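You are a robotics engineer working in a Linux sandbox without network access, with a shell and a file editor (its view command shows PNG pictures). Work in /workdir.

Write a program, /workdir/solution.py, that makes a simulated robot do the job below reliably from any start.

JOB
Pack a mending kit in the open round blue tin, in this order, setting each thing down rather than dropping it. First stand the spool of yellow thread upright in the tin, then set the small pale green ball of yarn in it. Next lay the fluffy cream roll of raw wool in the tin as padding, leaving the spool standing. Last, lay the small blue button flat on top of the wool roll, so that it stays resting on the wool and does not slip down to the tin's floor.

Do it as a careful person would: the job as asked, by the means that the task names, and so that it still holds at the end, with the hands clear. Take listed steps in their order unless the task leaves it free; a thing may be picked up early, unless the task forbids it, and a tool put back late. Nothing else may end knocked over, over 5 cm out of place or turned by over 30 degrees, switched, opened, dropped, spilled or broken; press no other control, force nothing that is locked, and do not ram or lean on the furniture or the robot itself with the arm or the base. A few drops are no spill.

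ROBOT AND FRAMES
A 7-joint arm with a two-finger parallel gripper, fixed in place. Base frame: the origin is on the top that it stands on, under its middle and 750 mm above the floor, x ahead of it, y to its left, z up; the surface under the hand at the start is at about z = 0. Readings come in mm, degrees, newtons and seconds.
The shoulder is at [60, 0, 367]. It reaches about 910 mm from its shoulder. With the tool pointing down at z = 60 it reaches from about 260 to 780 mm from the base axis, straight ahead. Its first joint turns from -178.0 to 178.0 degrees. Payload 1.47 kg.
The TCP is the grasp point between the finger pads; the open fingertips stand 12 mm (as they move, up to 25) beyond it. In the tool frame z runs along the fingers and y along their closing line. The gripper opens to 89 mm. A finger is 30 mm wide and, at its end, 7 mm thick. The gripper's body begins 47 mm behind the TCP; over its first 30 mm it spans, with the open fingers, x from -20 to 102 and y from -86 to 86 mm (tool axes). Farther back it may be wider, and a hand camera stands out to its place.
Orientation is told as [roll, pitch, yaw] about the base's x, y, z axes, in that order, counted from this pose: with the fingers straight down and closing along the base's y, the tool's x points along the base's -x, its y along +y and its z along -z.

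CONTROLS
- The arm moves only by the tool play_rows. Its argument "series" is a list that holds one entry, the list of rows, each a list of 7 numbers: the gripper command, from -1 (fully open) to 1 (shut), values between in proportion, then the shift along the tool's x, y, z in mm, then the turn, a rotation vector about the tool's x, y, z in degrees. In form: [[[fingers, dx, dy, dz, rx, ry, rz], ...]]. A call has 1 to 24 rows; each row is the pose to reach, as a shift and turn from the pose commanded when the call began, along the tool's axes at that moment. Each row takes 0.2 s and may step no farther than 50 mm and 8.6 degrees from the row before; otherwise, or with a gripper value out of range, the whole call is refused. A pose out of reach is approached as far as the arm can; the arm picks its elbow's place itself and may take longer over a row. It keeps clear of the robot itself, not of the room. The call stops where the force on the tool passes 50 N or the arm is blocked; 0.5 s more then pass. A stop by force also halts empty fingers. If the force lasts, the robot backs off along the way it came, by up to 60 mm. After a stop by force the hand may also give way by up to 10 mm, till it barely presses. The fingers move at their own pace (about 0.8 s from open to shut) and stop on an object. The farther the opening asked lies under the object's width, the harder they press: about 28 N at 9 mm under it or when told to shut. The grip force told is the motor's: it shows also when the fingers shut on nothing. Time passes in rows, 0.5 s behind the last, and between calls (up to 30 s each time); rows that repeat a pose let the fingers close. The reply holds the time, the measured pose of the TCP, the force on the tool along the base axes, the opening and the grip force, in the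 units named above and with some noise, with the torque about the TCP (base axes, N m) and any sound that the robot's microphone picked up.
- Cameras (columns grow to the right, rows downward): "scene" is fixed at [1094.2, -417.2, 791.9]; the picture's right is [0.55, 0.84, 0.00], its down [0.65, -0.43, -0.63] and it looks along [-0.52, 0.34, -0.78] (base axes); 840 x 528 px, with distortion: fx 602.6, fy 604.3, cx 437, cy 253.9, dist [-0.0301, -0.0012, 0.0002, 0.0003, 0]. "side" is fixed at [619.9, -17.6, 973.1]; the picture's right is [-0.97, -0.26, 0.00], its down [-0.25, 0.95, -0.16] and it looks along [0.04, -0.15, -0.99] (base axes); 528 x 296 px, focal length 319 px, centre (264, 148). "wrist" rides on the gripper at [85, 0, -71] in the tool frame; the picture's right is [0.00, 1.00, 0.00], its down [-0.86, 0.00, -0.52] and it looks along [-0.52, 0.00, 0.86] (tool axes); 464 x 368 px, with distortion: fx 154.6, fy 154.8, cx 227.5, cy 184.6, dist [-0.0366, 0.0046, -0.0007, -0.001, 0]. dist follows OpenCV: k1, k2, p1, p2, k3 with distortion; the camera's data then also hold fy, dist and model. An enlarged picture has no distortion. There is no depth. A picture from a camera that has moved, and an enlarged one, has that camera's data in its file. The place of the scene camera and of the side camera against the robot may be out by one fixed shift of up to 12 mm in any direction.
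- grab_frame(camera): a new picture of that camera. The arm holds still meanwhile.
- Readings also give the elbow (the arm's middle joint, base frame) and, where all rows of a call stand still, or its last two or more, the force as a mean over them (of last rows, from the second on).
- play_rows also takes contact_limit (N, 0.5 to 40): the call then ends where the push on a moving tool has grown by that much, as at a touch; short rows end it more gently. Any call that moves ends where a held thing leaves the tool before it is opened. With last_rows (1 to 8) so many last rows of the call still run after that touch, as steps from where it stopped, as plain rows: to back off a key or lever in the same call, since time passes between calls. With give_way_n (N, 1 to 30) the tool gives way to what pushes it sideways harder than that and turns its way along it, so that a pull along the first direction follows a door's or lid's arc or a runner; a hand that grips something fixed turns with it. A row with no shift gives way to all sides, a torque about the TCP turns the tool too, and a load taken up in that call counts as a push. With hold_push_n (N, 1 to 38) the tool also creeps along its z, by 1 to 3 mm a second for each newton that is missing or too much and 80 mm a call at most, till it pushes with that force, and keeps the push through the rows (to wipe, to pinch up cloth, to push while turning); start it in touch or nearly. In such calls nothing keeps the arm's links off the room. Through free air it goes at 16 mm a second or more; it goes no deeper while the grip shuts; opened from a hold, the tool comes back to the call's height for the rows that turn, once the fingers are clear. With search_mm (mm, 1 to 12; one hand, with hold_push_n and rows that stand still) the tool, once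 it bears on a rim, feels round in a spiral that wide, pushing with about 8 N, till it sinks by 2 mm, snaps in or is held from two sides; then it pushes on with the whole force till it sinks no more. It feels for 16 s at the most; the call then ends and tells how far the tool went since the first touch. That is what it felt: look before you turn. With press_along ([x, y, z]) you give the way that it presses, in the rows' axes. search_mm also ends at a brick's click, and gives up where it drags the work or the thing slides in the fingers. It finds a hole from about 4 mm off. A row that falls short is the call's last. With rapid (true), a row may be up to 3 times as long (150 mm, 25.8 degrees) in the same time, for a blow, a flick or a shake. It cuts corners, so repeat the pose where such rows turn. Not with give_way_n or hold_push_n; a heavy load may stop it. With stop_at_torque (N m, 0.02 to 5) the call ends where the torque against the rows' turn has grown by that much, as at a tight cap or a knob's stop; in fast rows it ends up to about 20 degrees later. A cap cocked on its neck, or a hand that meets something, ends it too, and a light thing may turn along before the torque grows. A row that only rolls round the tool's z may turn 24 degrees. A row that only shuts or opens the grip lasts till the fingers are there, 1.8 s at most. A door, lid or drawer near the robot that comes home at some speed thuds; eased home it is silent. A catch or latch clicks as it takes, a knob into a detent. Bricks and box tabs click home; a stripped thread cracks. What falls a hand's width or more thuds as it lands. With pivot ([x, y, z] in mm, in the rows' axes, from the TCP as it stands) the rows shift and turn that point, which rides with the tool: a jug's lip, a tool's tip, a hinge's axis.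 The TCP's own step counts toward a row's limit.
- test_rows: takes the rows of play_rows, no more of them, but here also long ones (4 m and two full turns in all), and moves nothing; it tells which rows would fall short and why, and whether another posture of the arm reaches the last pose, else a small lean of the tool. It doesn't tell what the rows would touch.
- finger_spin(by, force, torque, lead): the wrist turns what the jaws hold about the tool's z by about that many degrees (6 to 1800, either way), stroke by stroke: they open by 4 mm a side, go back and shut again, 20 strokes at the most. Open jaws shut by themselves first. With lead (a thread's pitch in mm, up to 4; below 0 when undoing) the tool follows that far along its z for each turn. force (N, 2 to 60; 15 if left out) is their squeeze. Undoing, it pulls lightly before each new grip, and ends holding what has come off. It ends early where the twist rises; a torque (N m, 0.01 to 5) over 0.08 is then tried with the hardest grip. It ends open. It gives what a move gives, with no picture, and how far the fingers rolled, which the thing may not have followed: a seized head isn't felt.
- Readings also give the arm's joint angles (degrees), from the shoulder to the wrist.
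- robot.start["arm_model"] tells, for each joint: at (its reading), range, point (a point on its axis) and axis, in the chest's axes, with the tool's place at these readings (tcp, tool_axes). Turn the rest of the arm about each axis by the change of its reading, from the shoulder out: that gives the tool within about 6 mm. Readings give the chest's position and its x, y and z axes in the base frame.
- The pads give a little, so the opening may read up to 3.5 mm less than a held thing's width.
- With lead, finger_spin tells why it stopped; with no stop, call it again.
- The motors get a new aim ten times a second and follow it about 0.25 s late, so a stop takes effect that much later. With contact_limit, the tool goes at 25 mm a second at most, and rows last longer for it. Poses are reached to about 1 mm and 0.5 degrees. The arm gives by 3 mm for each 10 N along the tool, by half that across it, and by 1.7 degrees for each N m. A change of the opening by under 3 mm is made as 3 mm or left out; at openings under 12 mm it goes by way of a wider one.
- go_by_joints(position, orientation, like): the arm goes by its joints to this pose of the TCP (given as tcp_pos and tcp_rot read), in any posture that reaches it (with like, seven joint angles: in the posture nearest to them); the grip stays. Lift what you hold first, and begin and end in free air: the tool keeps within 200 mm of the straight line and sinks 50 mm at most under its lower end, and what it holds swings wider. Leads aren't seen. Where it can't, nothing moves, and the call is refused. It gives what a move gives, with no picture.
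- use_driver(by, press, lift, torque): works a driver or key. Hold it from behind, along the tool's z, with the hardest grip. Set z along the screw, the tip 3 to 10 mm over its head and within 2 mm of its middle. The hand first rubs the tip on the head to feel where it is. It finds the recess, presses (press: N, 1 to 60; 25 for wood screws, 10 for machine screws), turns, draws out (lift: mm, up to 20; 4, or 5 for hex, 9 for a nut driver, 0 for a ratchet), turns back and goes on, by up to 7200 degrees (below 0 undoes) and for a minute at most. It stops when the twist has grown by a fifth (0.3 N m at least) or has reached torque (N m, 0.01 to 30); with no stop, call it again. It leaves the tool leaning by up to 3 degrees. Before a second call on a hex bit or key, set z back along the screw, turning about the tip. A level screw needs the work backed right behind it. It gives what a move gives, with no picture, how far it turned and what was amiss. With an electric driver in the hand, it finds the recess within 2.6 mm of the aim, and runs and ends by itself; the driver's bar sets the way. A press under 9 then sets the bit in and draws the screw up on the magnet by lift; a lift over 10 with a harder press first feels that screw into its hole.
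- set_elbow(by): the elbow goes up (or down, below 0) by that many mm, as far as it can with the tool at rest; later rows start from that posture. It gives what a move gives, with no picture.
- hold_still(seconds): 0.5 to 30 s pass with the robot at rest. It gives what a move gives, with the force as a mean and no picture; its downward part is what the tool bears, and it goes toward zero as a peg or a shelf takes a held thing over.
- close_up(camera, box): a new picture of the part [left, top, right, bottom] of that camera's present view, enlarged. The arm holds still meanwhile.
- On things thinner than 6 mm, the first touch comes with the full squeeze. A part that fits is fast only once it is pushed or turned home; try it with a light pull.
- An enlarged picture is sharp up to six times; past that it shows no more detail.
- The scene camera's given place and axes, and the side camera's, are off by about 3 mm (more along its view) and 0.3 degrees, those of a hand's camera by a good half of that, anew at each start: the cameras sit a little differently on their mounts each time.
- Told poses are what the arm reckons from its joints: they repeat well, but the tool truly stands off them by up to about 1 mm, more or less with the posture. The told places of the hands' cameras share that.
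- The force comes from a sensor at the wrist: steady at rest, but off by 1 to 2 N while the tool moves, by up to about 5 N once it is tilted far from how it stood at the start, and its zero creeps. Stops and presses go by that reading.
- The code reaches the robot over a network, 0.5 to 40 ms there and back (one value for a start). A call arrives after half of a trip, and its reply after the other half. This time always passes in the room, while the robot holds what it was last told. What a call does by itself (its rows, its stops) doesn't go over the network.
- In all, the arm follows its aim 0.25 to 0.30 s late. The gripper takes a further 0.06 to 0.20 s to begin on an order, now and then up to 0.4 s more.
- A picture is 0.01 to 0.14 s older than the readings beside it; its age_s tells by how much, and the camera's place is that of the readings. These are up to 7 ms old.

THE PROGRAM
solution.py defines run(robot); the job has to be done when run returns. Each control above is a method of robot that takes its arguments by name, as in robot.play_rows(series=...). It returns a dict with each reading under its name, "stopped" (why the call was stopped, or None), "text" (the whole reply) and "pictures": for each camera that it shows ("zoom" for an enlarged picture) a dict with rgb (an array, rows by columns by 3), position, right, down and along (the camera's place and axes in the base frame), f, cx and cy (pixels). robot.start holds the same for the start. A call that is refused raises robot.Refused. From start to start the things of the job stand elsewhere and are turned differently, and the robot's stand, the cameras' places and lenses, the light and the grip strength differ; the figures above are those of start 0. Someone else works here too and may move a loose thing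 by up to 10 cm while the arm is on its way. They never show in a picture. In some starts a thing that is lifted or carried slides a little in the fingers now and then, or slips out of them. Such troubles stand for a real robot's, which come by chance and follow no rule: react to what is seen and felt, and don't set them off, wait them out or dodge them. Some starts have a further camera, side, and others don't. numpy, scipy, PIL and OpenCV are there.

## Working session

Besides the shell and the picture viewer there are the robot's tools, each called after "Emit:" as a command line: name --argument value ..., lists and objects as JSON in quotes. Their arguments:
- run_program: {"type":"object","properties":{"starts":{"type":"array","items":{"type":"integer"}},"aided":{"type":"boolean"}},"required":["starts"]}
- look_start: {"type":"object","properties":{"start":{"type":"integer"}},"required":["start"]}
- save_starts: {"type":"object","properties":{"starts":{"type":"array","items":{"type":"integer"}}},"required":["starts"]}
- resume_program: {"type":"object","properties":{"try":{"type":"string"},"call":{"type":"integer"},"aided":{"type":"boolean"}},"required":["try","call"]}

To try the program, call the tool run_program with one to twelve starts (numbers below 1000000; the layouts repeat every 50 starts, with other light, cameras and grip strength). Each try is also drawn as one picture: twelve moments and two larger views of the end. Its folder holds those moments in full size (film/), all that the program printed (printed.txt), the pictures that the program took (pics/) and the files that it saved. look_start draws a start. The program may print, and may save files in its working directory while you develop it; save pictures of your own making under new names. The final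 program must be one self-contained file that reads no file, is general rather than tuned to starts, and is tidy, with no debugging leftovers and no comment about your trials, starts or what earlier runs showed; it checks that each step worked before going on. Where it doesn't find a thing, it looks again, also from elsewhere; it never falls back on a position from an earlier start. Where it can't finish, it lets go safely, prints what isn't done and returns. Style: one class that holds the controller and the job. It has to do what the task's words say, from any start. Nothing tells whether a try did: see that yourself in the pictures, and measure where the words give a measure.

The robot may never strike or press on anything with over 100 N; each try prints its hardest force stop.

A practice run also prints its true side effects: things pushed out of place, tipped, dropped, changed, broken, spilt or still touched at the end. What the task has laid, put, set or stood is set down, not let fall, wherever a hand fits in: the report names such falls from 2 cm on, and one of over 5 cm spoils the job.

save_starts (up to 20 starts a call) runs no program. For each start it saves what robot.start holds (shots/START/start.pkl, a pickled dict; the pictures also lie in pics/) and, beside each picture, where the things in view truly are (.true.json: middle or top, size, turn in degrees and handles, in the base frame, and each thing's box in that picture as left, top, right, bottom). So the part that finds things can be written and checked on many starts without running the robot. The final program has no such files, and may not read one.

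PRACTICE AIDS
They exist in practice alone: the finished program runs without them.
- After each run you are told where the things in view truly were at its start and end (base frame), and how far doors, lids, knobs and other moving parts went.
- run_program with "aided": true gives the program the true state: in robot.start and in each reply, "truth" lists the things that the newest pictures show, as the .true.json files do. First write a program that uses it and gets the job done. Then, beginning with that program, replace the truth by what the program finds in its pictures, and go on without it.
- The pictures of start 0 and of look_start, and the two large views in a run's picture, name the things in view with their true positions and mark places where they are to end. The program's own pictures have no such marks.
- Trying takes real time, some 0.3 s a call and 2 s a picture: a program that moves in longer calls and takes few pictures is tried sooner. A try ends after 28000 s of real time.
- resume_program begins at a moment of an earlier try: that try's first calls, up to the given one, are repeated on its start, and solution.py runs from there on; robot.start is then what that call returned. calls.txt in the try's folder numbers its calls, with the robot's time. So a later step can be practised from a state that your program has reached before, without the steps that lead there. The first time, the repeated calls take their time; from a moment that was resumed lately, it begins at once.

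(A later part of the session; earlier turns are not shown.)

```bash
cd /workdir; ls; ls runs | tail -15; cat runs/035_start160/log.txt | tail -80; ls runs/035_start160 runs/035_start160/pics | head -100
```

```text
__pycache__
dev
dev_bak1
dev_bak2
dev_bak3
pics
runs
shots
solution.py
start0
034_start137
034_start138
034_start139
035_start151
035_start152
035_start153
035_start154
035_start155
035_start156
035_start157
035_start158
035_start159
035_start160
035_start161
035_start162
20.7   tin pic 2 20 [468.  431.4   0. ] err None
20.7   lens error [1.4 0.9]
20.7   spot spool pic 0 400 [720.1 472.1   0. ] 0 sure n 3 cpu 0.8
26.5   spot spool pic 3 130 [721.6 474.3   0. ] 0 sure n 3 cpu 0.1
26.5   spot spool pic 4 15 [721.6 473.7   0. ] 0 sure n 1 cpu 0.0
35.7 way spool yaw-out 143 lean 38 gap 44 cost 8.1 total 9.0 least 8.7 spare 9 [709.3 473.8  45.4] lift 40 back 70 cpu 3.9 [3717, 2005]
52.0   spot spool pic 12 10 [718.5 472.5   0. ] 0 sure n 1 cpu 0.0
66.7 PICK spool True gap 27.2 
66.7 way spool yaw-out -80 lean 38 gap 38 cost 2.6 total 4.9 least 6.0 spare 81 [423.  461.9  49.4] lift 40 back 0 cpu 2.8 [3717, 2005]
82.8   tin pic 13 110 [473.9 429.4   0. ] err None
93.6 touch 0.3
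97.1 PUT spool True [412.2 467.8   4. ] 
106.0   tin pic 14 130 [470.7 431.8   0. ] err None
106.0   spot spool pic 15 14 [412.8 468.6   4. ] 0 sure n 1 cpu 0.1
106.0 INSPECT ['spool']
106.0   spot ball pic 0 400 [323.4 652.4   0. ] 98 sure n 1 cpu 3.6
112.4   spot ball pic 16 130 [322.  653.2   0. ] 1 sure n 1 cpu 0.7
112.4   spot ball pic 17 15 [322.2 652.5   0. ] 2 sure n 1 cpu 0.2
123.2 way ball yaw-out 72 lean 6 gap 52 cost 0.4 total 7.7 least 2.4 spare 22 [323.4 651.5  29.3] lift 40 back 0 cpu 6.5 [8288, 61]
143.8   spot ball pic 25 10 [322.8 652.1   0. ] 0 sure n 1 cpu 0.2
151.9 PICK ball True gap 23.6 
151.9 way ball yaw-out -86 lean 6 gap 47 cost 5.5 total 5.5 least 10.8 spare 122 [501.8 400.4  33.3] lift 40 back 0 cpu 4.7 [8288, 61]
167.4   tin pic 26 110 [472.2 430.    0. ] err None
177.8 touch 0.1
181.4 PUT ball True [503.  399.3   4. ] 
190.1   tin pic 27 130 [470.8 431.8   0. ] err None
190.1   spot spool pic 28 14 [412.9 468.7   4. ] 0 sure n 1 cpu 0.0
190.1   spot ball pic 28 14 [502.1 401.9   4. ] -1 sure n 1 cpu 0.1
190.1 INSPECT ['spool', 'ball']
190.1   spot wool pic 0 400 [654.7 319.2   0. ] 20 sure n 2 cpu 7.8
200.4   spot wool pic 29 130 [657.4 320.5   0. ] 19 sure n 1 cpu 1.5
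200.4   spot wool pic 30 15 [657.9 320.2   0. ] 19 sure n 1 cpu 0.6
212.0 way wool yaw-out -9 lean 0 gap 59 cost 0.0 total 0.0 least 20.0 spare 38 [657.9 320.2  26. ] lift 40 back 0 cpu 1.2 [3176, 1671]
225.3   spot wool pic 38 10 [653.2 319.    0. ] 19 sure n 1 cpu 0.5
233.6 PICK wool True gap 38.4 
233.6 way wool yaw-out -1 lean 0 gap 49 cost 1.5 total 3.0 least 6.0 spare 92 [484.6 458.3  30. ] lift 40 back 0 cpu 11.5 [3176, 1671]
251.5   tin pic 39 110 [470.5 432.2   0. ] err None
261.8 touch 0.0
265.4 PUT wool True [484.6 458.3   4. ] 
271.5   tin pic 40 130 [470.9 431.9   0. ] err None
271.5   spot spool pic 41 14 [413.  468.4   4. ] 0 sure n 1 cpu 0.0
271.5   spot ball pic 41 14 [502.2 401.6   4. ] -1 sure n 1 cpu 0.1
271.5   spot wool pic 41 14 [483.7 458.    4. ] 44 sure n 1 cpu 0.5
271.5 INSPECT ['spool', 'ball', 'wool']
271.5   spot button pic 0 400 [456.8 299.7   0. ] 0 sure n 1 cpu 1.0
275.1   spot button pic 42 130 [456.9 300.4   0. ] 0 sure n 1 cpu 0.2
275.1   spot button pic 43 15 [457.1 299.8   0. ] 0 sure n 1 cpu 0.0
284.2 way button yaw-out 55 lean 6 gap 30 cost 1.7 total 8.1 least 2.8 spare 223 [456.8 305.6  26.4] lift 40 back 0 cpu 11.6 [5021, 56]
309.1   spot button pic 51 10 NONE cpu 0.0
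309.1 PICK button False gap 30.0 
315.3   spot button pic 52 130 [457.1 300.2   0. ] 0 sure n 1 cpu 0.1
315.3   spot button pic 53 15 [457.3 299.7   0. ] 0 sure n 1 cpu 0.0
324.2 way button yaw-out -129 lean 6 gap 30 cost 2.1 total 4.7 least 5.0 spare 222 [457.4 305.4  26.4] lift 40 back 0 cpu 11.2 [4909, 54]
356.6 touch 0.3
360.5 PICK button True gap 21.7 
360.5 way button yaw-out -3 lean 6 gap 32 cost 0.6 total 0.7 least 8.6 spare 76 [479.6 454.   51.4] lift 40 back 0 cpu 0.2 [4363, 54]
366.7 STOP [468.1, 375.8, 176.2] [-0.2, -0.5, -0.2] stopped in row 11: the held thing left the tool; the command
366.7 PUT button False None 
373.4   tin pic 61 130 [470.9 431.9   0. ] err None
373.4   spot spool pic 62 14 [413.  468.6   4. ] 0 sure n 1 cpu 0.0
373.4   spot ball pic 62 14 [502.3 401.7   4. ] -1 sure n 1 cpu 0.1
373.4   spot wool pic 62 14 [483.8 457.7   4. ] 44 sure n 1 cpu 0.5
373.4 INSPECT ['spool', 'ball', 'wool']
375.6   spot button pic 63 130 NONE cpu 0.1
377.3   spot button pic 64 130 NONE cpu 0.1
379.4   spot button pic 65 130 NONE cpu 0.1
381.8   spot button pic 66 130 NONE cpu 0.1
381.8   spot button pic 0 400 [456.8 299.7   0. ] 0 sure n 1 cpu 0.7
384.8   spot button pic 67 130 NONE cpu 0.1
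386.5   spot button pic 68 130 NONE cpu 0.1
388.7   spot button pic 69 130 NONE cpu 0.1
390.4   spot button pic 70 130 NONE cpu 0.1
392.3   spot button pic 71 400 NONE cpu 0.8
395.2   spot button pic 72 400 NONE cpu 0.8
398.2   spot button pic 73 400 NONE cpu 1.0
401.9   spot button pic 74 400 NONE cpu 0.7
405.6   spot button pic 75 400 NONE cpu 0.7
409.1   spot button pic 76 400 NONE cpu 0.8
412.9   spot button pic 77 400 NONE cpu 0.7
416.3   spot button pic 78 400 NONE cpu 0.7
runs/035_start160:
calls.txt
film
film.png
joints.txt
log.txt
pics
printed.txt
rec.pkl
solution.py

runs/035_start160/pics:
000_scene.json
000_scene.png
000_side.json
000_side.png
000_wrist.json
000_wrist.png
004_zoom.json
004_zoom.png
007_zoom.json
007_zoom.png
011_zoom.json
011_zoom.png
014_zoom.json
014_zoom.png
015_zoom.json
015_zoom.png
017_zoom.json
017_zoom.png
018_zoom.json
018_zoom.png
020_zoom.json
020_zoom.png
021_zoom.json
021_zoom.png
024_zoom.json
024_zoom.png
026_zoom.json
026_zoom.png
028_zoom.json
028_zoom.png
034_zoom.json
034_zoom.png
050_zoom.json
050_zoom.png
066_zoom.json
066_zoom.png
067_zoom.json
067_zoom.png
070_zoom.json
070_zoom.png
071_zoom.json
071_zoom.png
073_zoom.json
073_zoom.png
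074_zoom.json
074_zoom.png
076_zoom.json
076_zoom.png
077_zoom.json
077_zoom.png
080_zoom.json
080_zoom.png
082_zoom.json
082_zoom.png
084_zoom.json
084_zoom.png
090_zoom.json
090_zoom.png
102_zoom.json
102_zoom.png
117_zoom.json
117_zoom.png
118_zoom.json
118_zoom.png
121_zoom.json
121_zoom.png
122_zoom.json
122_zoom.png
124_zoom.json
124_zoom.png
125_zoom.json
125_zoom.png
127_zoom.json
127_zoom.png
128_zoom.json
128_zoom.png
130_zoom.json
130_zoom.png
132_zoom.json
132_zoom.png
135_zoom.json
135_zoom.png
140_zoom.json
140_zoom.png
150_zoom.json
150_zoom.png
163_zoom.json
163_zoom.png
```

```bash
cd /workdir; cat dev/part_a.py dev/part_b.py
```

```text
"""Pack a mending kit into the blue tin: spool, yarn ball, wool roll, and a button on the wool.

Lengths are in mm and angles in degrees, in the base frame. Things are found in the hand camera's
pictures, and what stands around them is measured by stereo. Each grip and each way down is the one
that keeps a model of the hand clearest of it. Things are set down by touch and checked by sight.
"""
import contextlib
import itertools

import cv2
import numpy as np
from scipy.spatial import KDTree
from scipy.spatial.transform import Rotation

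UP = np.array([0.0, 0.0, 1.0])
LEVEL = np.array([1.0, 1.0, 0.0])

# The robot: the tool's axes with the fingers down, the lens in those axes, and the arm's measures.
DOWN_AXES = np.diag([-1.0, 1.0, -1.0])
LENS, LENS_TILT = np.array([85.0, 0.0, -71.0]), 31.2
SHOULDER = np.array([60.0, 0.0, 367.0])
ARM_LENGTH, WRIST_BACK, WRIST_SIDE = 648.0, 246.8, 76.0
FULL_GAP = 88.8
# The height of the TCP between places, and the heights of the lens for looking down.
SAFE_HEIGHT, VIEW_HEIGHT, SEARCH_HEIGHT, SURVEY_HEIGHT = 250.0, 350.0, 420.0, 470.0

# The tin; the things' length, width and height, and the finger gaps at which each one is held.
TIN_RADIUS, TIN_HEIGHT, TIN_FLOOR, TIN_WALL = 97.0, 85.0, 4.0, 6.0
SIZE = {"spool": (28, 28, 43), "ball": (37, 37, 29), "wool": (84, 39, 21), "button": (22, 22, 4)}
HELD_GAP = {"spool": (20, 32), "ball": (18, 33), "wool": (29, 52), "button": (16, 25)}
STEPS = {"spool": "stand the yellow spool in the tin", "ball": "set the green yarn ball in the tin",
         "wool": "lay the wool roll in the tin", "button": "lay the blue button on the wool"}
# Seeing them: the score of a sure match, and the height of the outline that is matched.
LIKENESS = {"spool": 0.85, "ball": 0.66, "wool": 0.58, "button": 0.62}
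OUTLINE_HEIGHT = {"spool": 42.0, "ball": 14.5, "wool": 10.5, "button": 3.0}
# Taking them: the hand's tilts, and for each thing the least one that keeps the camera off the table.
TILTS = (-48, -45, -42, -38, -33, -28, -23, -18, -12, -6, 0, 6, 12, 18, 24, 28, 32, 36, 39, 42, 45, 48, 51, 54)
LEAST_TILT = {"spool": -48, "ball": -18, "button": -33}
# Where each thing best lies, from the tin's middle: away from the robot, and to its left.
BEST_SPOT = {"spool": (-5, 58), "ball": (-10, -54), "wool": (20, 0)}


class MendingKit:
    """The arm's controller, its eyes and the packing job."""

    def __init__(self, robot):
        self.robot = robot
        self.state = robot.start
        self.grip = -1.0
        self.lens_error = np.zeros(2)
        self.overview = None
        self.tin = None
        self.last_seen = {}
        self.failed_grips = []
        self.packed = {}
        self.clutter = np.empty((0, 3))
        self.held = None
        self.way = None

    # ------------------------------------------------------------------ geometry

    @staticmethod
    def unit(angle):
        return np.array([np.cos(np.radians(angle)), np.sin(np.radians(angle)), 0.0])

    @staticmethod
    def heading(vector):
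        return np.degrees(np.arctan2(vector[1], vector[0]))

    @staticmethod
    def apart(one, other):
        """The level distance between two points, or from many points to one."""
        return np.hypot(*(one - other).T[:2])

    @staticmethod
    def wrapped(angle):
        return (angle + 180) % 360 - 180

    def in_tin(self, point):
        return self.apart(point, self.tin) < TIN_RADIUS

    def outward(self, point):
        """The heading from the shoulder to a point."""
        return self.heading(point - SHOULDER)

    def beside(self, point, ahead, left):
        """The place on the table some way beyond a point and to its left, as seen from the shoulder."""
        return point * LEVEL + ahead * self.unit(self.outward(point)) + left * self.unit(self.outward(point) + 90)

    @staticmethod
    def leaned(yaw, lean):
        """Tool axes with the camera on the side `yaw` and the fingers leaning toward the vector `lean`."""
        level = Rotation.from_euler("z", yaw + 180, degrees=True)
        return (Rotation.from_rotvec([lean[1], -lean[0], 0], degrees=True) * level).as_matrix() @ DOWN_AXES

    def tilted(self, yaw, tilt, sideways=0.0):
        """Tool axes tilted about the closing line; a positive tilt lifts the camera."""
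        return self.leaned(yaw, tilt * self.unit(yaw) + sideways * self.unit(yaw + 90))

    def yaw_and_lean(self, axes):
        """The inverse of `leaned`."""
        lean = self.unit(self.heading(axes[:, 2])) * np.degrees(np.arccos(np.clip(-axes[2, 2], -1, 1)))
        return self.heading(Rotation.from_rotvec([-lean[1], lean[0], 0], degrees=True).apply(axes[:, 0])), lean

    @staticmethod
    def wrist(point, axes):
        """Where the wrist joint is when the TCP is at a pose."""
        back = point - WRIST_BACK * axes[:, 2]
        out = back - SHOULDER
        out -= (out @ axes[:, 2]) * axes[:, 2]
        return back - WRIST_SIDE * out / np.linalg.norm(out)

    def spare_reach(self, point, axes):
        """How much farther the arm could stretch at this pose; below zero where it is out of reach."""
        span = np.linalg.norm(self.wrist(point, axes) - SHOULDER)
        return min(ARM_LENGTH - span, span - 200)

    # ------------------------------------------------------------------ motion

    def pose(self):
        turn = Rotation.from_euler("xyz", self.state["tcp_rot"], degrees=True)
        return np.array(self.state["tcp_pos"], float), turn.as_matrix() @ DOWN_AXES

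    def play(self, path, **options):
        """Run through up to 24 poses; False if the call was stopped or fell short."""
        start, axes = self.pose()
        rows = [[self.grip, *axes.T @ (point - start), *Rotation.from_matrix(axes.T @ turned).as_rotvec(degrees=True)]
                for point, turned in path]
        self.state = self.robot.play_rows(series=[np.array(rows).tolist()], **options)
        return not self.state["stopped"] and "out of reach" not in self.state["text"]

    def route(self, begin, end, step):
        """Poses on a straight line, rolling the way that the last joint has room for."""
        (start, now), (target, axes) = begin, end
        (yaw, lean), (end_yaw, end_lean) = self.yaw_and_lean(now), self.yaw_and_lean(axes)
        roll = self.state["joint angles"][6] + self.wrapped(self.outward(target) - self.outward(start))
        turn = self.wrapped(end_yaw - yaw)
        turn = min((turn - 360, turn, turn + 360), key=lambda t: abs(roll - t) + 0.2 * abs(t))
        count = int(max(np.linalg.norm(target - start) / step, (abs(turn) + np.linalg.norm(end_lean - lean)) / 7)) + 1
        return [(start + s * (target - start), self.leaned(yaw + s * turn, lean + s * (end_lean - lean)))
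                for s in np.linspace(0, 1, count + 1)[1:]]

    def move(self, target, axes=None, step=40.0, rest=0, **options):
        """Go straight to a pose and stay for `rest` rows; False if stopped."""
        path = self.route(self.pose(), (target, self.pose()[1] if axes is None else axes), step)
        path += path[-1:] * rest
        return all(self.play(path[k:k + 24], **options) for k in range(0, len(path), 24))

    @staticmethod
    def on_way(way, height):
        """The point of a way in at some height."""
        return np.array([np.interp(height, way["corners"][:, 2], values) for values in way["corners"].T])

    def follow(self, height, step=20.0, rest=0, **options):
        """Go up or down the present way in to some height; False if stopped."""
        now = self.pose()[0][2]
        low, high = sorted((now, height))
        corners = [c for c in self.way["corners"] if low + 2 < c[2] < high - 2][::1 if height > now else -1]
        return (all(self.move(corner, self.way["axes"], step, **options) for corner in corners)
                and self.move(self.on_way(self.way, height), self.way["axes"], step, rest, **options))

    def rise(self):
        """Bring the hand above everything on the table, leaving the way it came in."""
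        if self.way and not self.follow(SAFE_HEIGHT):
            self.follow(SAFE_HEIGHT)
        self.way = None
        point = self.pose()[0]
        if point[2] < SAFE_HEIGHT - 15:
            self.move(point * LEVEL + SAFE_HEIGHT * UP)

    def twisted(self):
        return abs(self.state["joint angles"][2]) > 55

    def unwind(self):
        """Undo a twisted posture, which would cost the arm its reach, where the upper arm stands upright."""
        if self.twisted():
            out = self.outward(self.pose()[0])
            self.move(SHOULDER * LEVEL + 440 * self.unit(out) + 290 * UP, self.tilted(out, 0))
            self.state = self.robot.set_elbow(by=300)
            with contextlib.suppress(self.robot.Refused):
                self.state = self.robot.go_by_joints(position=self.state["tcp_pos"], orientation=self.state["tcp_rot"],
                                                     like=[out, 0, 0, 125, 0, 55, 0])

    def travel(self, point, axes):
        """Go to a pose above everything on the table, anew if the arm arrives twisted; False if stopped."""
        self.rise()
        for _ in range(2):
            self.unwind()
            arrived = self.move(point, axes, rest=3)
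            if arrived and not self.twisted():
                break
        return arrived

    def set_gap(self, gap):
        self.grip = float(np.clip(1 - 2 * gap / FULL_GAP, -1, 1))

    def fingers(self, gap):
        self.set_gap(gap)
        self.play([self.pose()] * 3)

    def touch_down(self, point, axes, beyond):
        """Sink to where a touch is expected, and up to `beyond` farther; the height of the touch, or None."""
        last = self.pose()[0][2]
        while not self.move(point - beyond * UP, axes, step=0.8, contact_limit=2.0):
            height = self.pose()[0][2]
            if height < point[2] + 2 or height > last - 1:
                return height
            last = height
        return None

    # ------------------------------------------------------------------ room for the hand

    @staticmethod
    def tip(gap):
        """How far the fingertips stand beyond the TCP."""
        return np.sqrt(55.0 ** 2 - (gap / 2 - 8.9) ** 2) - 30

    def hand(self, gap):
        """Rounded boxes (middle, half size, radius, in tool axes) that cover the hand's half at y > 0."""
        side, tip = gap / 2, self.tip(gap)
        hinge, knuckle = np.array([side + 11, tip - 46]), np.array([44.5 + 0.44 * gap, -41 - 0.27 * gap])
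        finger = [[0, side + 3.5, tip - 19, 15, 3.5, 19, 0], [0, side + 9.5, tip - 27, 8, 3.5, 19, 0],
                  [0, side + 6, tip - 56, 8, 5, 10, 6], [0, knuckle[0] - 8, knuckle[1] - 14, 2, 5, 14, 5]]
        link = [[0, *(hinge + share * (knuckle - hinge)), 2, 2, 2, 5] for share in (0.25, 0.5, 0.75)]
        body = [[0, 0, -70, 16, 41, 14, 10], [0, 0, -115, 17, 33, 25, 18], [0, 0, -205, 0, 0, 45, 44],
                [-43, 0, -105, 12, 19, 25, 0]]
        camera = [[91, 0, -81, 5, 4, 5, 11]] + [[x, 0, z, 0, 0, 0, 11] for x, z in ((72, -95), (55, -107), (40, -118))]
        return np.array(finger + link + body + camera, np.float32)

    def clearance(self, point, axes, parts, cloud):
        """The least distance, up to 20, from the hand's parts and the wrist to the cloud's points."""
        if not len(cloud) or cloud[:, 2].max() < point[2] - 60:
            return 20.0
        local = ((cloud - point) @ axes).astype(np.float32).T
        local[1] = np.abs(local[1])
        near = local[:, (local[0] > -85) & (local[0] < 128) & (local[1] < 105) & (local[2] < 85)]
        least = min(20.0, np.linalg.norm(cloud - self.wrist(point, axes), axis=1).min() - 55)
        if near.size:
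            out = np.abs(near[None] - parts[:, :3, None]) - parts[:, 3:6, None]
            gaps = np.sqrt((np.maximum(out, 0) ** 2).sum(1)) + np.minimum(out.max(1), 0) - parts[:, 6:]
            least = min(least, gaps.min())
        return float(least)

    def crowding(self, points, axes, parts, clouds, budget=np.inf):
        """A cost for coming near the low and the tall obstacles, counted up to a budget, and the least clearance."""
        low = tall = 20.0
        for point in points:
            low = min(low, self.clearance(point, axes, parts, clouds[0]))
            tall = min(tall, self.clearance(point, axes, parts, clouds[1]))
            cost = max(0, 9 - low) ** 2 / 6 + max(0, 16 - tall) ** 2 / 8
            if cost > budget:
                break
        return cost, min(low, tall)

    def circle(self, centre, radius, levels):
        angles = np.arange(0, 360, 280 / radius)
        return np.array([centre * LEVEL + radius * self.unit(a) + z * UP for a in angles for z in levels])

    def outline(self, name, thing):
        """Points on a known thing's surface."""
        length, width, height = SIZE[name]
        levels = thing["at"][2] + height * np.array([0.3, 0.65, 1])
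        return np.vstack([self.circle(thing["at"] + shift * self.unit(thing["yaw"]), width / 2, levels)
                          for shift in np.arange(width - length, length - width + 1, 15) / 2])

    def obstacles(self, without=None):
        """The points that the hand has to keep off, and those to give a wider berth: tall things and the spool."""
        wall = [self.circle(self.tin, TIN_RADIUS - inset, np.linspace(5, TIN_HEIGHT, 9)) for inset in (TIN_WALL, 0)]
        inside = {name: self.outline(name, thing) for name, thing in self.packed.items() if name != without}
        spool = inside.pop("spool", np.empty((0, 3)))
        outside = self.clutter[self.apart(self.clutter, self.tin) > TIN_RADIUS + 7]
        tall = outside[:, 2] >= 60
        return np.vstack([*wall, outside[~tall], *inside.values()]), np.vstack([outside[tall], spool])

    def ways(self, point, axes):
        """Ways out from a pose (up, aside or back, and up again), as their cost and their corners."""
        yaw = self.yaw_and_lean(axes)[0]
        legs = [(40, -axes[:, 2]), (14, -axes[:, 2])]
        legs += [(40, self.unit(yaw + side) + 0.3 * UP) for side in (180, 135, 225, 90, 270)]
        for length in (0, 35, 70, 120):
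            for lift, direction in legs if length else legs[:1]:
                turn = point + lift * UP
                corner = turn + length * direction
                corners = np.array([point, turn, corner, corner * LEVEL + max(SAFE_HEIGHT, corner[2]) * UP])
                if min(self.spare_reach(c, axes) for c in corners) > 1:
                    yield self.apart(corner, point) / 100 + (40 - lift) / 50, corners

    def best_way(self, options, clouds, keep=40):
        """Of the options (cost, point, axes, parts, load), the cheapest one, with a way in to it."""
        ranked = []
        for option in sorted(options, key=lambda o: o["cost"]):
            if len(ranked) >= keep and option["cost"] > ranked[keep - 1]["total"]:
                break
            spare = self.spare_reach(option["point"], option["axes"])
            if spare > 1:
                cost, least = self.crowding([option["point"]], option["axes"], option["parts"], clouds)
                ranked.append(dict(option, total=option["cost"] + cost + max(0, 10 - spare) ** 2 / 15, least=least))
                ranked.sort(key=lambda o: o["total"])
        best = dict(total=np.inf)
        for option in ranked[:keep]:
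            parts = np.vstack([option["parts"], option["load"]])
            for detour, corners in self.ways(option["point"], option["axes"]):
                budget = 2 * (best["total"] - option["total"] - detour)
                if budget > 0:
                    points = np.vstack([np.linspace(a, b, int(np.linalg.norm(b - a) / 14) + 1, endpoint=False)
                                        for a, b in zip(corners[1:], corners[2:])])
                    cost, least = self.crowding(points, option["axes"], parts, clouds, budget)
                    if cost < budget:
                        best = dict(option, total=option["total"] + detour + cost / 2, corners=corners,
                                    least=min(least, option["least"]))
        return best if "corners" in best else None

    # ------------------------------------------------------------------ pictures and stereo

    @staticmethod
    def plane_map(picture, height):
        """The homography from (x, y) at some height to a picture's pixels."""
        fx, fy = picture["f"], picture.get("fy", picture["f"])
        lens = np.array([[fx, 0, picture["cx"]], [0, fy, picture["cy"]], [0, 0, 1]])
        camera = lens @ np.array([picture["right"], picture["down"], picture["along"]])
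        return np.column_stack([camera[:, :2], camera @ (height * UP - picture["position"])])

    def photo(self, box):
        """An enlarged picture from the hand camera, with the camera's place corrected."""
        picture = self.robot.close_up(camera="wrist", box=[int(side) for side in box])["pictures"]["zoom"]
        return dict(picture, position=picture["position"] - self.lens_error @ [picture["right"], picture["down"]])

    def wide_photo(self):
        """The part of the hand camera's view that the hand leaves free."""
        return self.photo((98, 0, 365, 215))

    def photo_of(self, point, radius):
        """A close-up that shows at least `radius` around a point."""
        camera = self.robot.start["pictures"]["wrist"]
        tcp, axes = self.pose()
        x, y, z = axes.T @ (point - tcp) - LENS
        sine, cosine = np.sin(np.radians(LENS_TILT)), np.cos(np.radians(LENS_TILT))
        scale = camera["f"] / (z * cosine - x * sine)
        size = np.array(camera["rgb"].shape[1::-1])
        half = np.minimum(max(radius * scale, 31) * size / size[1], size / 2)
        middle = np.clip([camera["cx"] + y * scale, camera["cy"] - (x * cosine + z * sine) * scale], half, size - half)
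        return self.photo(np.r_[middle - half, middle + half])

    def look_down(self, lens, yaw):
        """Bring the hand camera to a place, looking straight down, or as near to it as the arm reaches."""
        axes = self.tilted(yaw, LENS_TILT)
        point = lens - axes @ LENS
        while self.spare_reach(point, axes) < 15:
            point = point + 10 * self.unit(self.outward(point)) * (1 if self.apart(point, SHOULDER) < 550 else -1)
        if not self.travel(point, axes):
            raise RuntimeError("the arm was stopped on its way to a viewpoint")

    def heights(self, first, second, top):
        """The height of each pixel of the first picture, from a second one taken a step aside."""
        rows, columns = first["rgb"].shape[:2]
        warp = self.plane_map(second, 0) @ np.linalg.inv(self.plane_map(first, 0))
        other = cv2.warpPerspective(second["rgb"], warp, (columns, rows), flags=cv2.INTER_CUBIC | cv2.WARP_INVERSE_MAP)
        base = np.array([first["right"], first["down"]]) @ (second["position"] - first["position"])
        quarters = round(self.heading(base) / 90)
        depth, scale = first["position"][2], first["f"] * np.linalg.norm(base)
        span = int((scale / (depth - top) - scale / depth + 6) / 16 + 1) * 16
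        pair = [np.uint8(255 * (np.rot90(rgb, quarters) / 255) ** 0.6) for rgb in (first["rgb"], other)]
        pair = [cv2.copyMakeBorder(rgb, 0, 0, span, 8, cv2.BORDER_CONSTANT) for rgb in pair]
        matcher = cv2.StereoSGBM_create(-6, span, 3, P1=108, P2=864, disp12MaxDiff=1, preFilterCap=31,
                                        uniquenessRatio=8, speckleWindowSize=60, speckleRange=1,
                                        mode=cv2.STEREO_SGBM_MODE_HH)
        shift = np.rot90(matcher.compute(*pair)[:, span:-8], -quarters) / 16.0
        return np.where(shift >= -6, depth - scale / (shift + scale / depth), np.nan)

    def cloud(self, pictures, top, cell):
        """Points above the table on which two stereo pairs agree, one to a cell."""
        first = pictures[0]
        one, other = (self.heights(first, picture, top) for picture in pictures[1:])
        height = (one + other) / 2
        solid = np.uint8((np.abs(one - other) < 10) & (np.minimum(one, other) > 5))
        speck = max(4, round(4.2 * first["f"] / first["position"][2]))
        rows, columns = np.nonzero(cv2.morphologyEx(solid, cv2.MORPH_OPEN, np.ones((speck, speck))))
        rays = (np.outer(columns - first["cx"], first["right"]) + np.outer(rows - first["cy"], first["down"])
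                + first["f"] * first["along"])
        points = first["position"] + rays * ((height[rows, columns] - first["position"][2]) / rays[:, 2])[:, None]
        below = np.minimum(points[:, 2] / 3, 11)[:, None] * UP
        points = np.vstack([points, points - below, points - 2 * below])
        _, index, counts = np.unique(points // [cell, cell, 2 * cell], axis=0, return_inverse=True, return_counts=True)
        sums = np.column_stack([np.bincount(index.ravel(), values) for values in points.T])
        return (sums / counts[:, None])[counts > 4]

    def stereo_steps(self, picture, length):
        """Take the camera a step to the side of where it took a picture, and then a step behind it."""
        point, axes = self.pose()
        for aside in (picture["right"], picture["down"]):
            yield self.move(point + length * aside * LEVEL, axes, rest=3)

    def tall_things(self, point):
        """Points on the tall things around a point, seen from high enough to have them all in view."""
        first = self.look_at(point, self.outward(point), 100, SURVEY_HEIGHT)
        points = self.cloud([first] + [self.wide_photo() for _ in self.stereo_steps(first, 48)], 260, 7)
        return points[(points[:, 2] > 90) & (self.apart(points, point) < 330)]

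    def map_clutter(self, name, thing, wide, close):
        """Measure what stands around a thing, from near by and from high above."""
        wides, closes = [wide], [close]
        for _ in self.stereo_steps(close, 32):
            wides.append(self.wide_photo())
            closes.append(self.photo_of(thing["at"], 85))
        far, near = self.cloud(wides, 235, 6), self.cloud(closes, 100, 3)
        far_off, near_off = (np.maximum(self.apart(points, thing["at"]), points[:, 2]) for points in (far, near))
        points = np.vstack([far[(far_off > 60) & (far_off < 330)], near[near_off <= 62]])
        length, width, height = SIZE[name]
        along, across = (np.abs((points - thing["at"]) @ self.unit(thing["yaw"] + turn)) for turn in (0, 90))
        own = np.hypot(np.maximum(along - (length - width) / 2, 0), across) < width / 2 + (10 if name == "wool" else 6)
        points = points[~own | (points[:, 2] > height + 25)]
        tall = self.tall_things(thing["at"])
        self.clutter = np.vstack([points, tall[KDTree(points).query(tall)[0] > 12]])
```

```bash
cd /workdir; cat dev/part_v.py
```

```text
    # ------------------------------------------------------------------ finding things in a picture

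    def from_above(self, picture, layers, middle, half, step=1.0):
        """A picture's layers on a level grid around a point (x to the right, y down), and what of it is in view."""
        grid = np.array([[step, 0, middle[0] - half], [0, step, middle[1] - half], [0, 0, 1]])
        warp, size = self.plane_map(picture, middle[2]) @ grid, (2 * round(half / step) + 1,) * 2
        fineness = step * picture["f"] / np.linalg.norm(middle - picture["position"])
        flags = cv2.INTER_LINEAR | cv2.WARP_INVERSE_MAP
        smooth = cv2.GaussianBlur(layers, (0, 0), max(0.4 * fineness, 0.3))
        in_view = cv2.warpPerspective(np.ones(layers.shape[:2], np.float32), warp, size, flags=flags) > 0.99
        rows, columns = np.ogrid[:size[0], :size[1]]
        in_view &= warp[2, 0] * columns + warp[2, 1] * rows + warp[2, 2] > 0
        return cv2.warpPerspective(smooth, warp, size, flags=flags, borderMode=cv2.BORDER_REPLICATE), in_view

    @staticmethod
    def offsets(length, width, yaw, margin):
        """For the pixels round a bar with round ends, the step from its middle line, as complex numbers."""
        span = np.arange(-int(length / 2 + margin), int(length / 2 + margin) + 1)
        pixels, along = span + 1j * span[:, None], np.exp(1j * np.radians(yaw))
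        return pixels - along * np.clip((pixels / along).real, (width - length) / 2, (length - width) / 2)

    def mean_in(self, layer, length, width, yaw=0.0):
        """The mean of a layer in a disc or a bar about each pixel."""
        inside = np.abs(self.offsets(length, width, yaw, 0)) <= width / 2
        return cv2.filter2D(layer, -1, inside / inside.sum())

    @staticmethod
    def slopes(layer, blur):
        """A layer's gradient, as complex numbers."""
        layer = cv2.GaussianBlur(layer, (0, 0), blur)
        return (cv2.Sobel(layer, -1, 1, 0) + 1j * cv2.Sobel(layer, -1, 0, 1)) / 8

    def outline_fit(self, slopes, faint, length, width, yaw=0.0, give=1.0, power=1):
        """The share of an outline about each pixel along which a layer falls off outward.

        With power 2 the slopes are squared ones, and an edge counts whichever way it falls.
        """
        offsets = self.offsets(length, width, yaw, 3 * give)
        weights = np.exp(-((np.abs(offsets) - width / 2) / give) ** 2 / 2)
        kernel = weights / weights.sum() * np.exp(1j * power * np.angle(-offsets))
        field = slopes / (np.abs(slopes) + faint ** power)
        return sum(cv2.filter2D(np.float32(part(field)), -1, part(kernel), borderType=cv2.BORDER_CONSTANT)
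                   for part in (np.real, np.imag))

    @staticmethod
    def summit(before, middle, after):
        """Where the parabola through three values is highest, in steps from the middle one."""
        return np.clip((after - before) / (2 * (2 * middle - before - after) + 1e-9), -0.5, 0.5)

    def peaks(self, scores, count, spacing):
        """The best few peaks of a map, as their pixel and their place (x, y) from its middle."""
        scores = scores.copy()
        for _ in range(count):
            row, column = np.add(np.unravel_index(scores[1:-1, 1:-1].argmax(), np.subtract(scores.shape, 2)), 1)
            around = scores[row - 1:row + 2, column - 1:column + 2]
            place = np.array([column + self.summit(*around[1]), row + self.summit(*around[:, 1]), 0])
            yield (row, column), place - len(scores) // 2 * LEVEL
            cv2.circle(scores, (int(column), int(row)), spacing, -1, -1)

    def spot_tin(self, picture, near, reach, least=0.6):
        """Where a picture shows at least some share of a rim of the tin's size, or None."""
        step = 2.0 if reach > 200 else 1.0
        logs = np.log(np.float32(picture["rgb"]) + 10)
        logs, in_view = self.from_above(picture, logs, near * LEVEL + TIN_HEIGHT * UP, reach + 110, step)
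        slopes = (self.slopes(logs, 0.8) ** 2).sum(axis=2) * in_view
        fit = self.outline_fit(slopes, 0.05, 2 * TIN_RADIUS / step, 2 * TIN_RADIUS / step, give=0.8, power=2)
        pixel, place = next(self.peaks(fit, 1, 0))
        return near * LEVEL + step * place if fit[pixel] > least else None

    def layers(self, picture, middle, half):
        """The logarithms of red, green and blue, and the roughness, on a level grid of a millimetre."""
        logs = np.log(np.float32(picture["rgb"]) + 10)
        green = cv2.GaussianBlur(logs[..., 1], (0, 0), 0.7)
        rough = np.abs(green - cv2.GaussianBlur(green, (0, 0), 2))
        layers, in_view = self.from_above(picture, np.dstack([logs, rough]), middle, half)
        return (*np.moveaxis(layers, 2, 0).copy(), in_view)

    @staticmethod
    def ramp(value, poor, good):
        return np.clip((value - poor) / (good - poor), 0, 1)

    def match_spool(self, red, green, blue, rough):
        """A disc with a hole in its middle."""
        slopes = self.slopes(green, 0.7) ** 2 + self.slopes(blue, 0.7) ** 2
        hole = self.mean_in(blue, 20, 20) - self.mean_in(blue, 4, 4)
        return [self.outline_fit(slopes, 0.04, 28, 28, give=0.7, power=2) * self.ramp(hole, -0.1, 0.15)]

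    def match_ball(self, red, green, blue, rough):
        """A pale disc that is greener than anything around it, and drawn out where it is seen from the side."""
        greenness = 2 * green - 1.25 * red - 0.75 * blue
        ring = np.uint8(np.abs(np.abs(self.offsets(0, 0, 0, 31)) - 30) < 1)
        greener = self.mean_in(greenness, 26, 26) - cv2.dilate(self.mean_in(greenness, 10, 10), ring)
        pale = self.mean_in(self.ramp(np.abs(green - blue) + 2 * np.abs(red - green), 1.0, 0.7), 36, 36)
        slopes = self.slopes(green + 4 * greenness, 1.3)
        weight = self.ramp(pale, 0.6, 0.94) * self.ramp(greener, -0.08, 0.05)
        return [self.outline_fit(slopes, 0.04, length, 41, yaw, give=1.2) * weight
                for length, yaw in ((41, 0), (47, 0), (47, 45), (47, 90), (47, 135))]

    def match_wool(self, red, green, blue, rough):
        """A pale bar that is rougher and less red than what lies around it, at each of eighteen turns."""
        fibres = cv2.medianBlur(np.uint8(255 * self.ramp(np.log(rough + 0.01), -4.6, -2.3)), 15) / np.float32(255)
        slopes = self.slopes(np.minimum(green - red, -0.25) + fibres, 1.5)
        pale = self.ramp(self.mean_in(red - blue, 30, 30), 1.2, 0.65)
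        return [self.outline_fit(slopes, 0.02, 100, 51, yaw, give=2) * pale for yaw in range(0, 180, 10)]

    def match_button(self, red, green, blue, rough):
        """A blue disc."""
        outline = self.outline_fit(self.slopes(blue - red, 0.8), 0.08, 22, 22, give=0.8)
        return [outline * self.ramp(self.mean_in(blue - red, 20, 20), -0.3, 0.2)]

    def has_yellow_thread(self, picture, foot):
        """Whether a picture shows yellow on a standing spool's side."""
        front = foot + 11 * self.unit(self.heading(picture["position"] - foot))
        pixels = [self.plane_map(picture, front[2] + z) @ [*front[:2], 1] for z in range(6, 23, 4)]
        colours = [cv2.getRectSubPix(picture["rgb"], (1, 1), pixel[:2] / pixel[2])[0, 0] for pixel in pixels]
        red, green, blue = np.log(np.float32(colours) + 30).T
        return np.count_nonzero(np.minimum(red, green) - blue - 1.5 * np.abs(red - green - 0.15) > 0.5) > 1

    def sightings(self, name, picture, near, reach, least=0.75):
        """The few places within reach of a point at which a picture may show a thing, the likeliest first."""
        middle = near + OUTLINE_HEIGHT[name] * UP
        *layers, in_view = self.layers(picture, middle, reach + 55)
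        fits = np.array(getattr(self, "match_" + name)(*layers))
        scores = fits.max(axis=0) * in_view * (np.abs(self.offsets(0, 0, 0, reach + 55)) <= reach)
        found = []
        for pixel, place in self.peaks(scores, 4, 25):
            if scores[pixel] > least * LIKENESS[name]:
                inside, sight = self.in_tin(near + place), picture["position"] - middle - place
                at = near + place + sight / sight[2] * ((max(near[2], TIN_FLOOR) if inside else 0) - near[2])
                turns = fits[(slice(None), *pixel)]
                best = turns.argmax()
                yaw = 180 / len(turns) * (best + self.summit(*turns.take(best + np.arange(-1, 2), mode="wrap")))
                alike = scores[pixel] > LIKENESS[name] and (name != "spool" or self.has_yellow_thread(picture, at))
                found.append(dict(at=at, yaw=yaw, sure=inside or alike))
        return sorted(found, key=lambda thing: not thing["sure"])[:3]

    def spot(self, name, picture, near, reach, **options):
        """The likeliest sighting of a thing, or None."""
        return next(iter(self.sightings(name, picture, near, reach, **options)), None)
```

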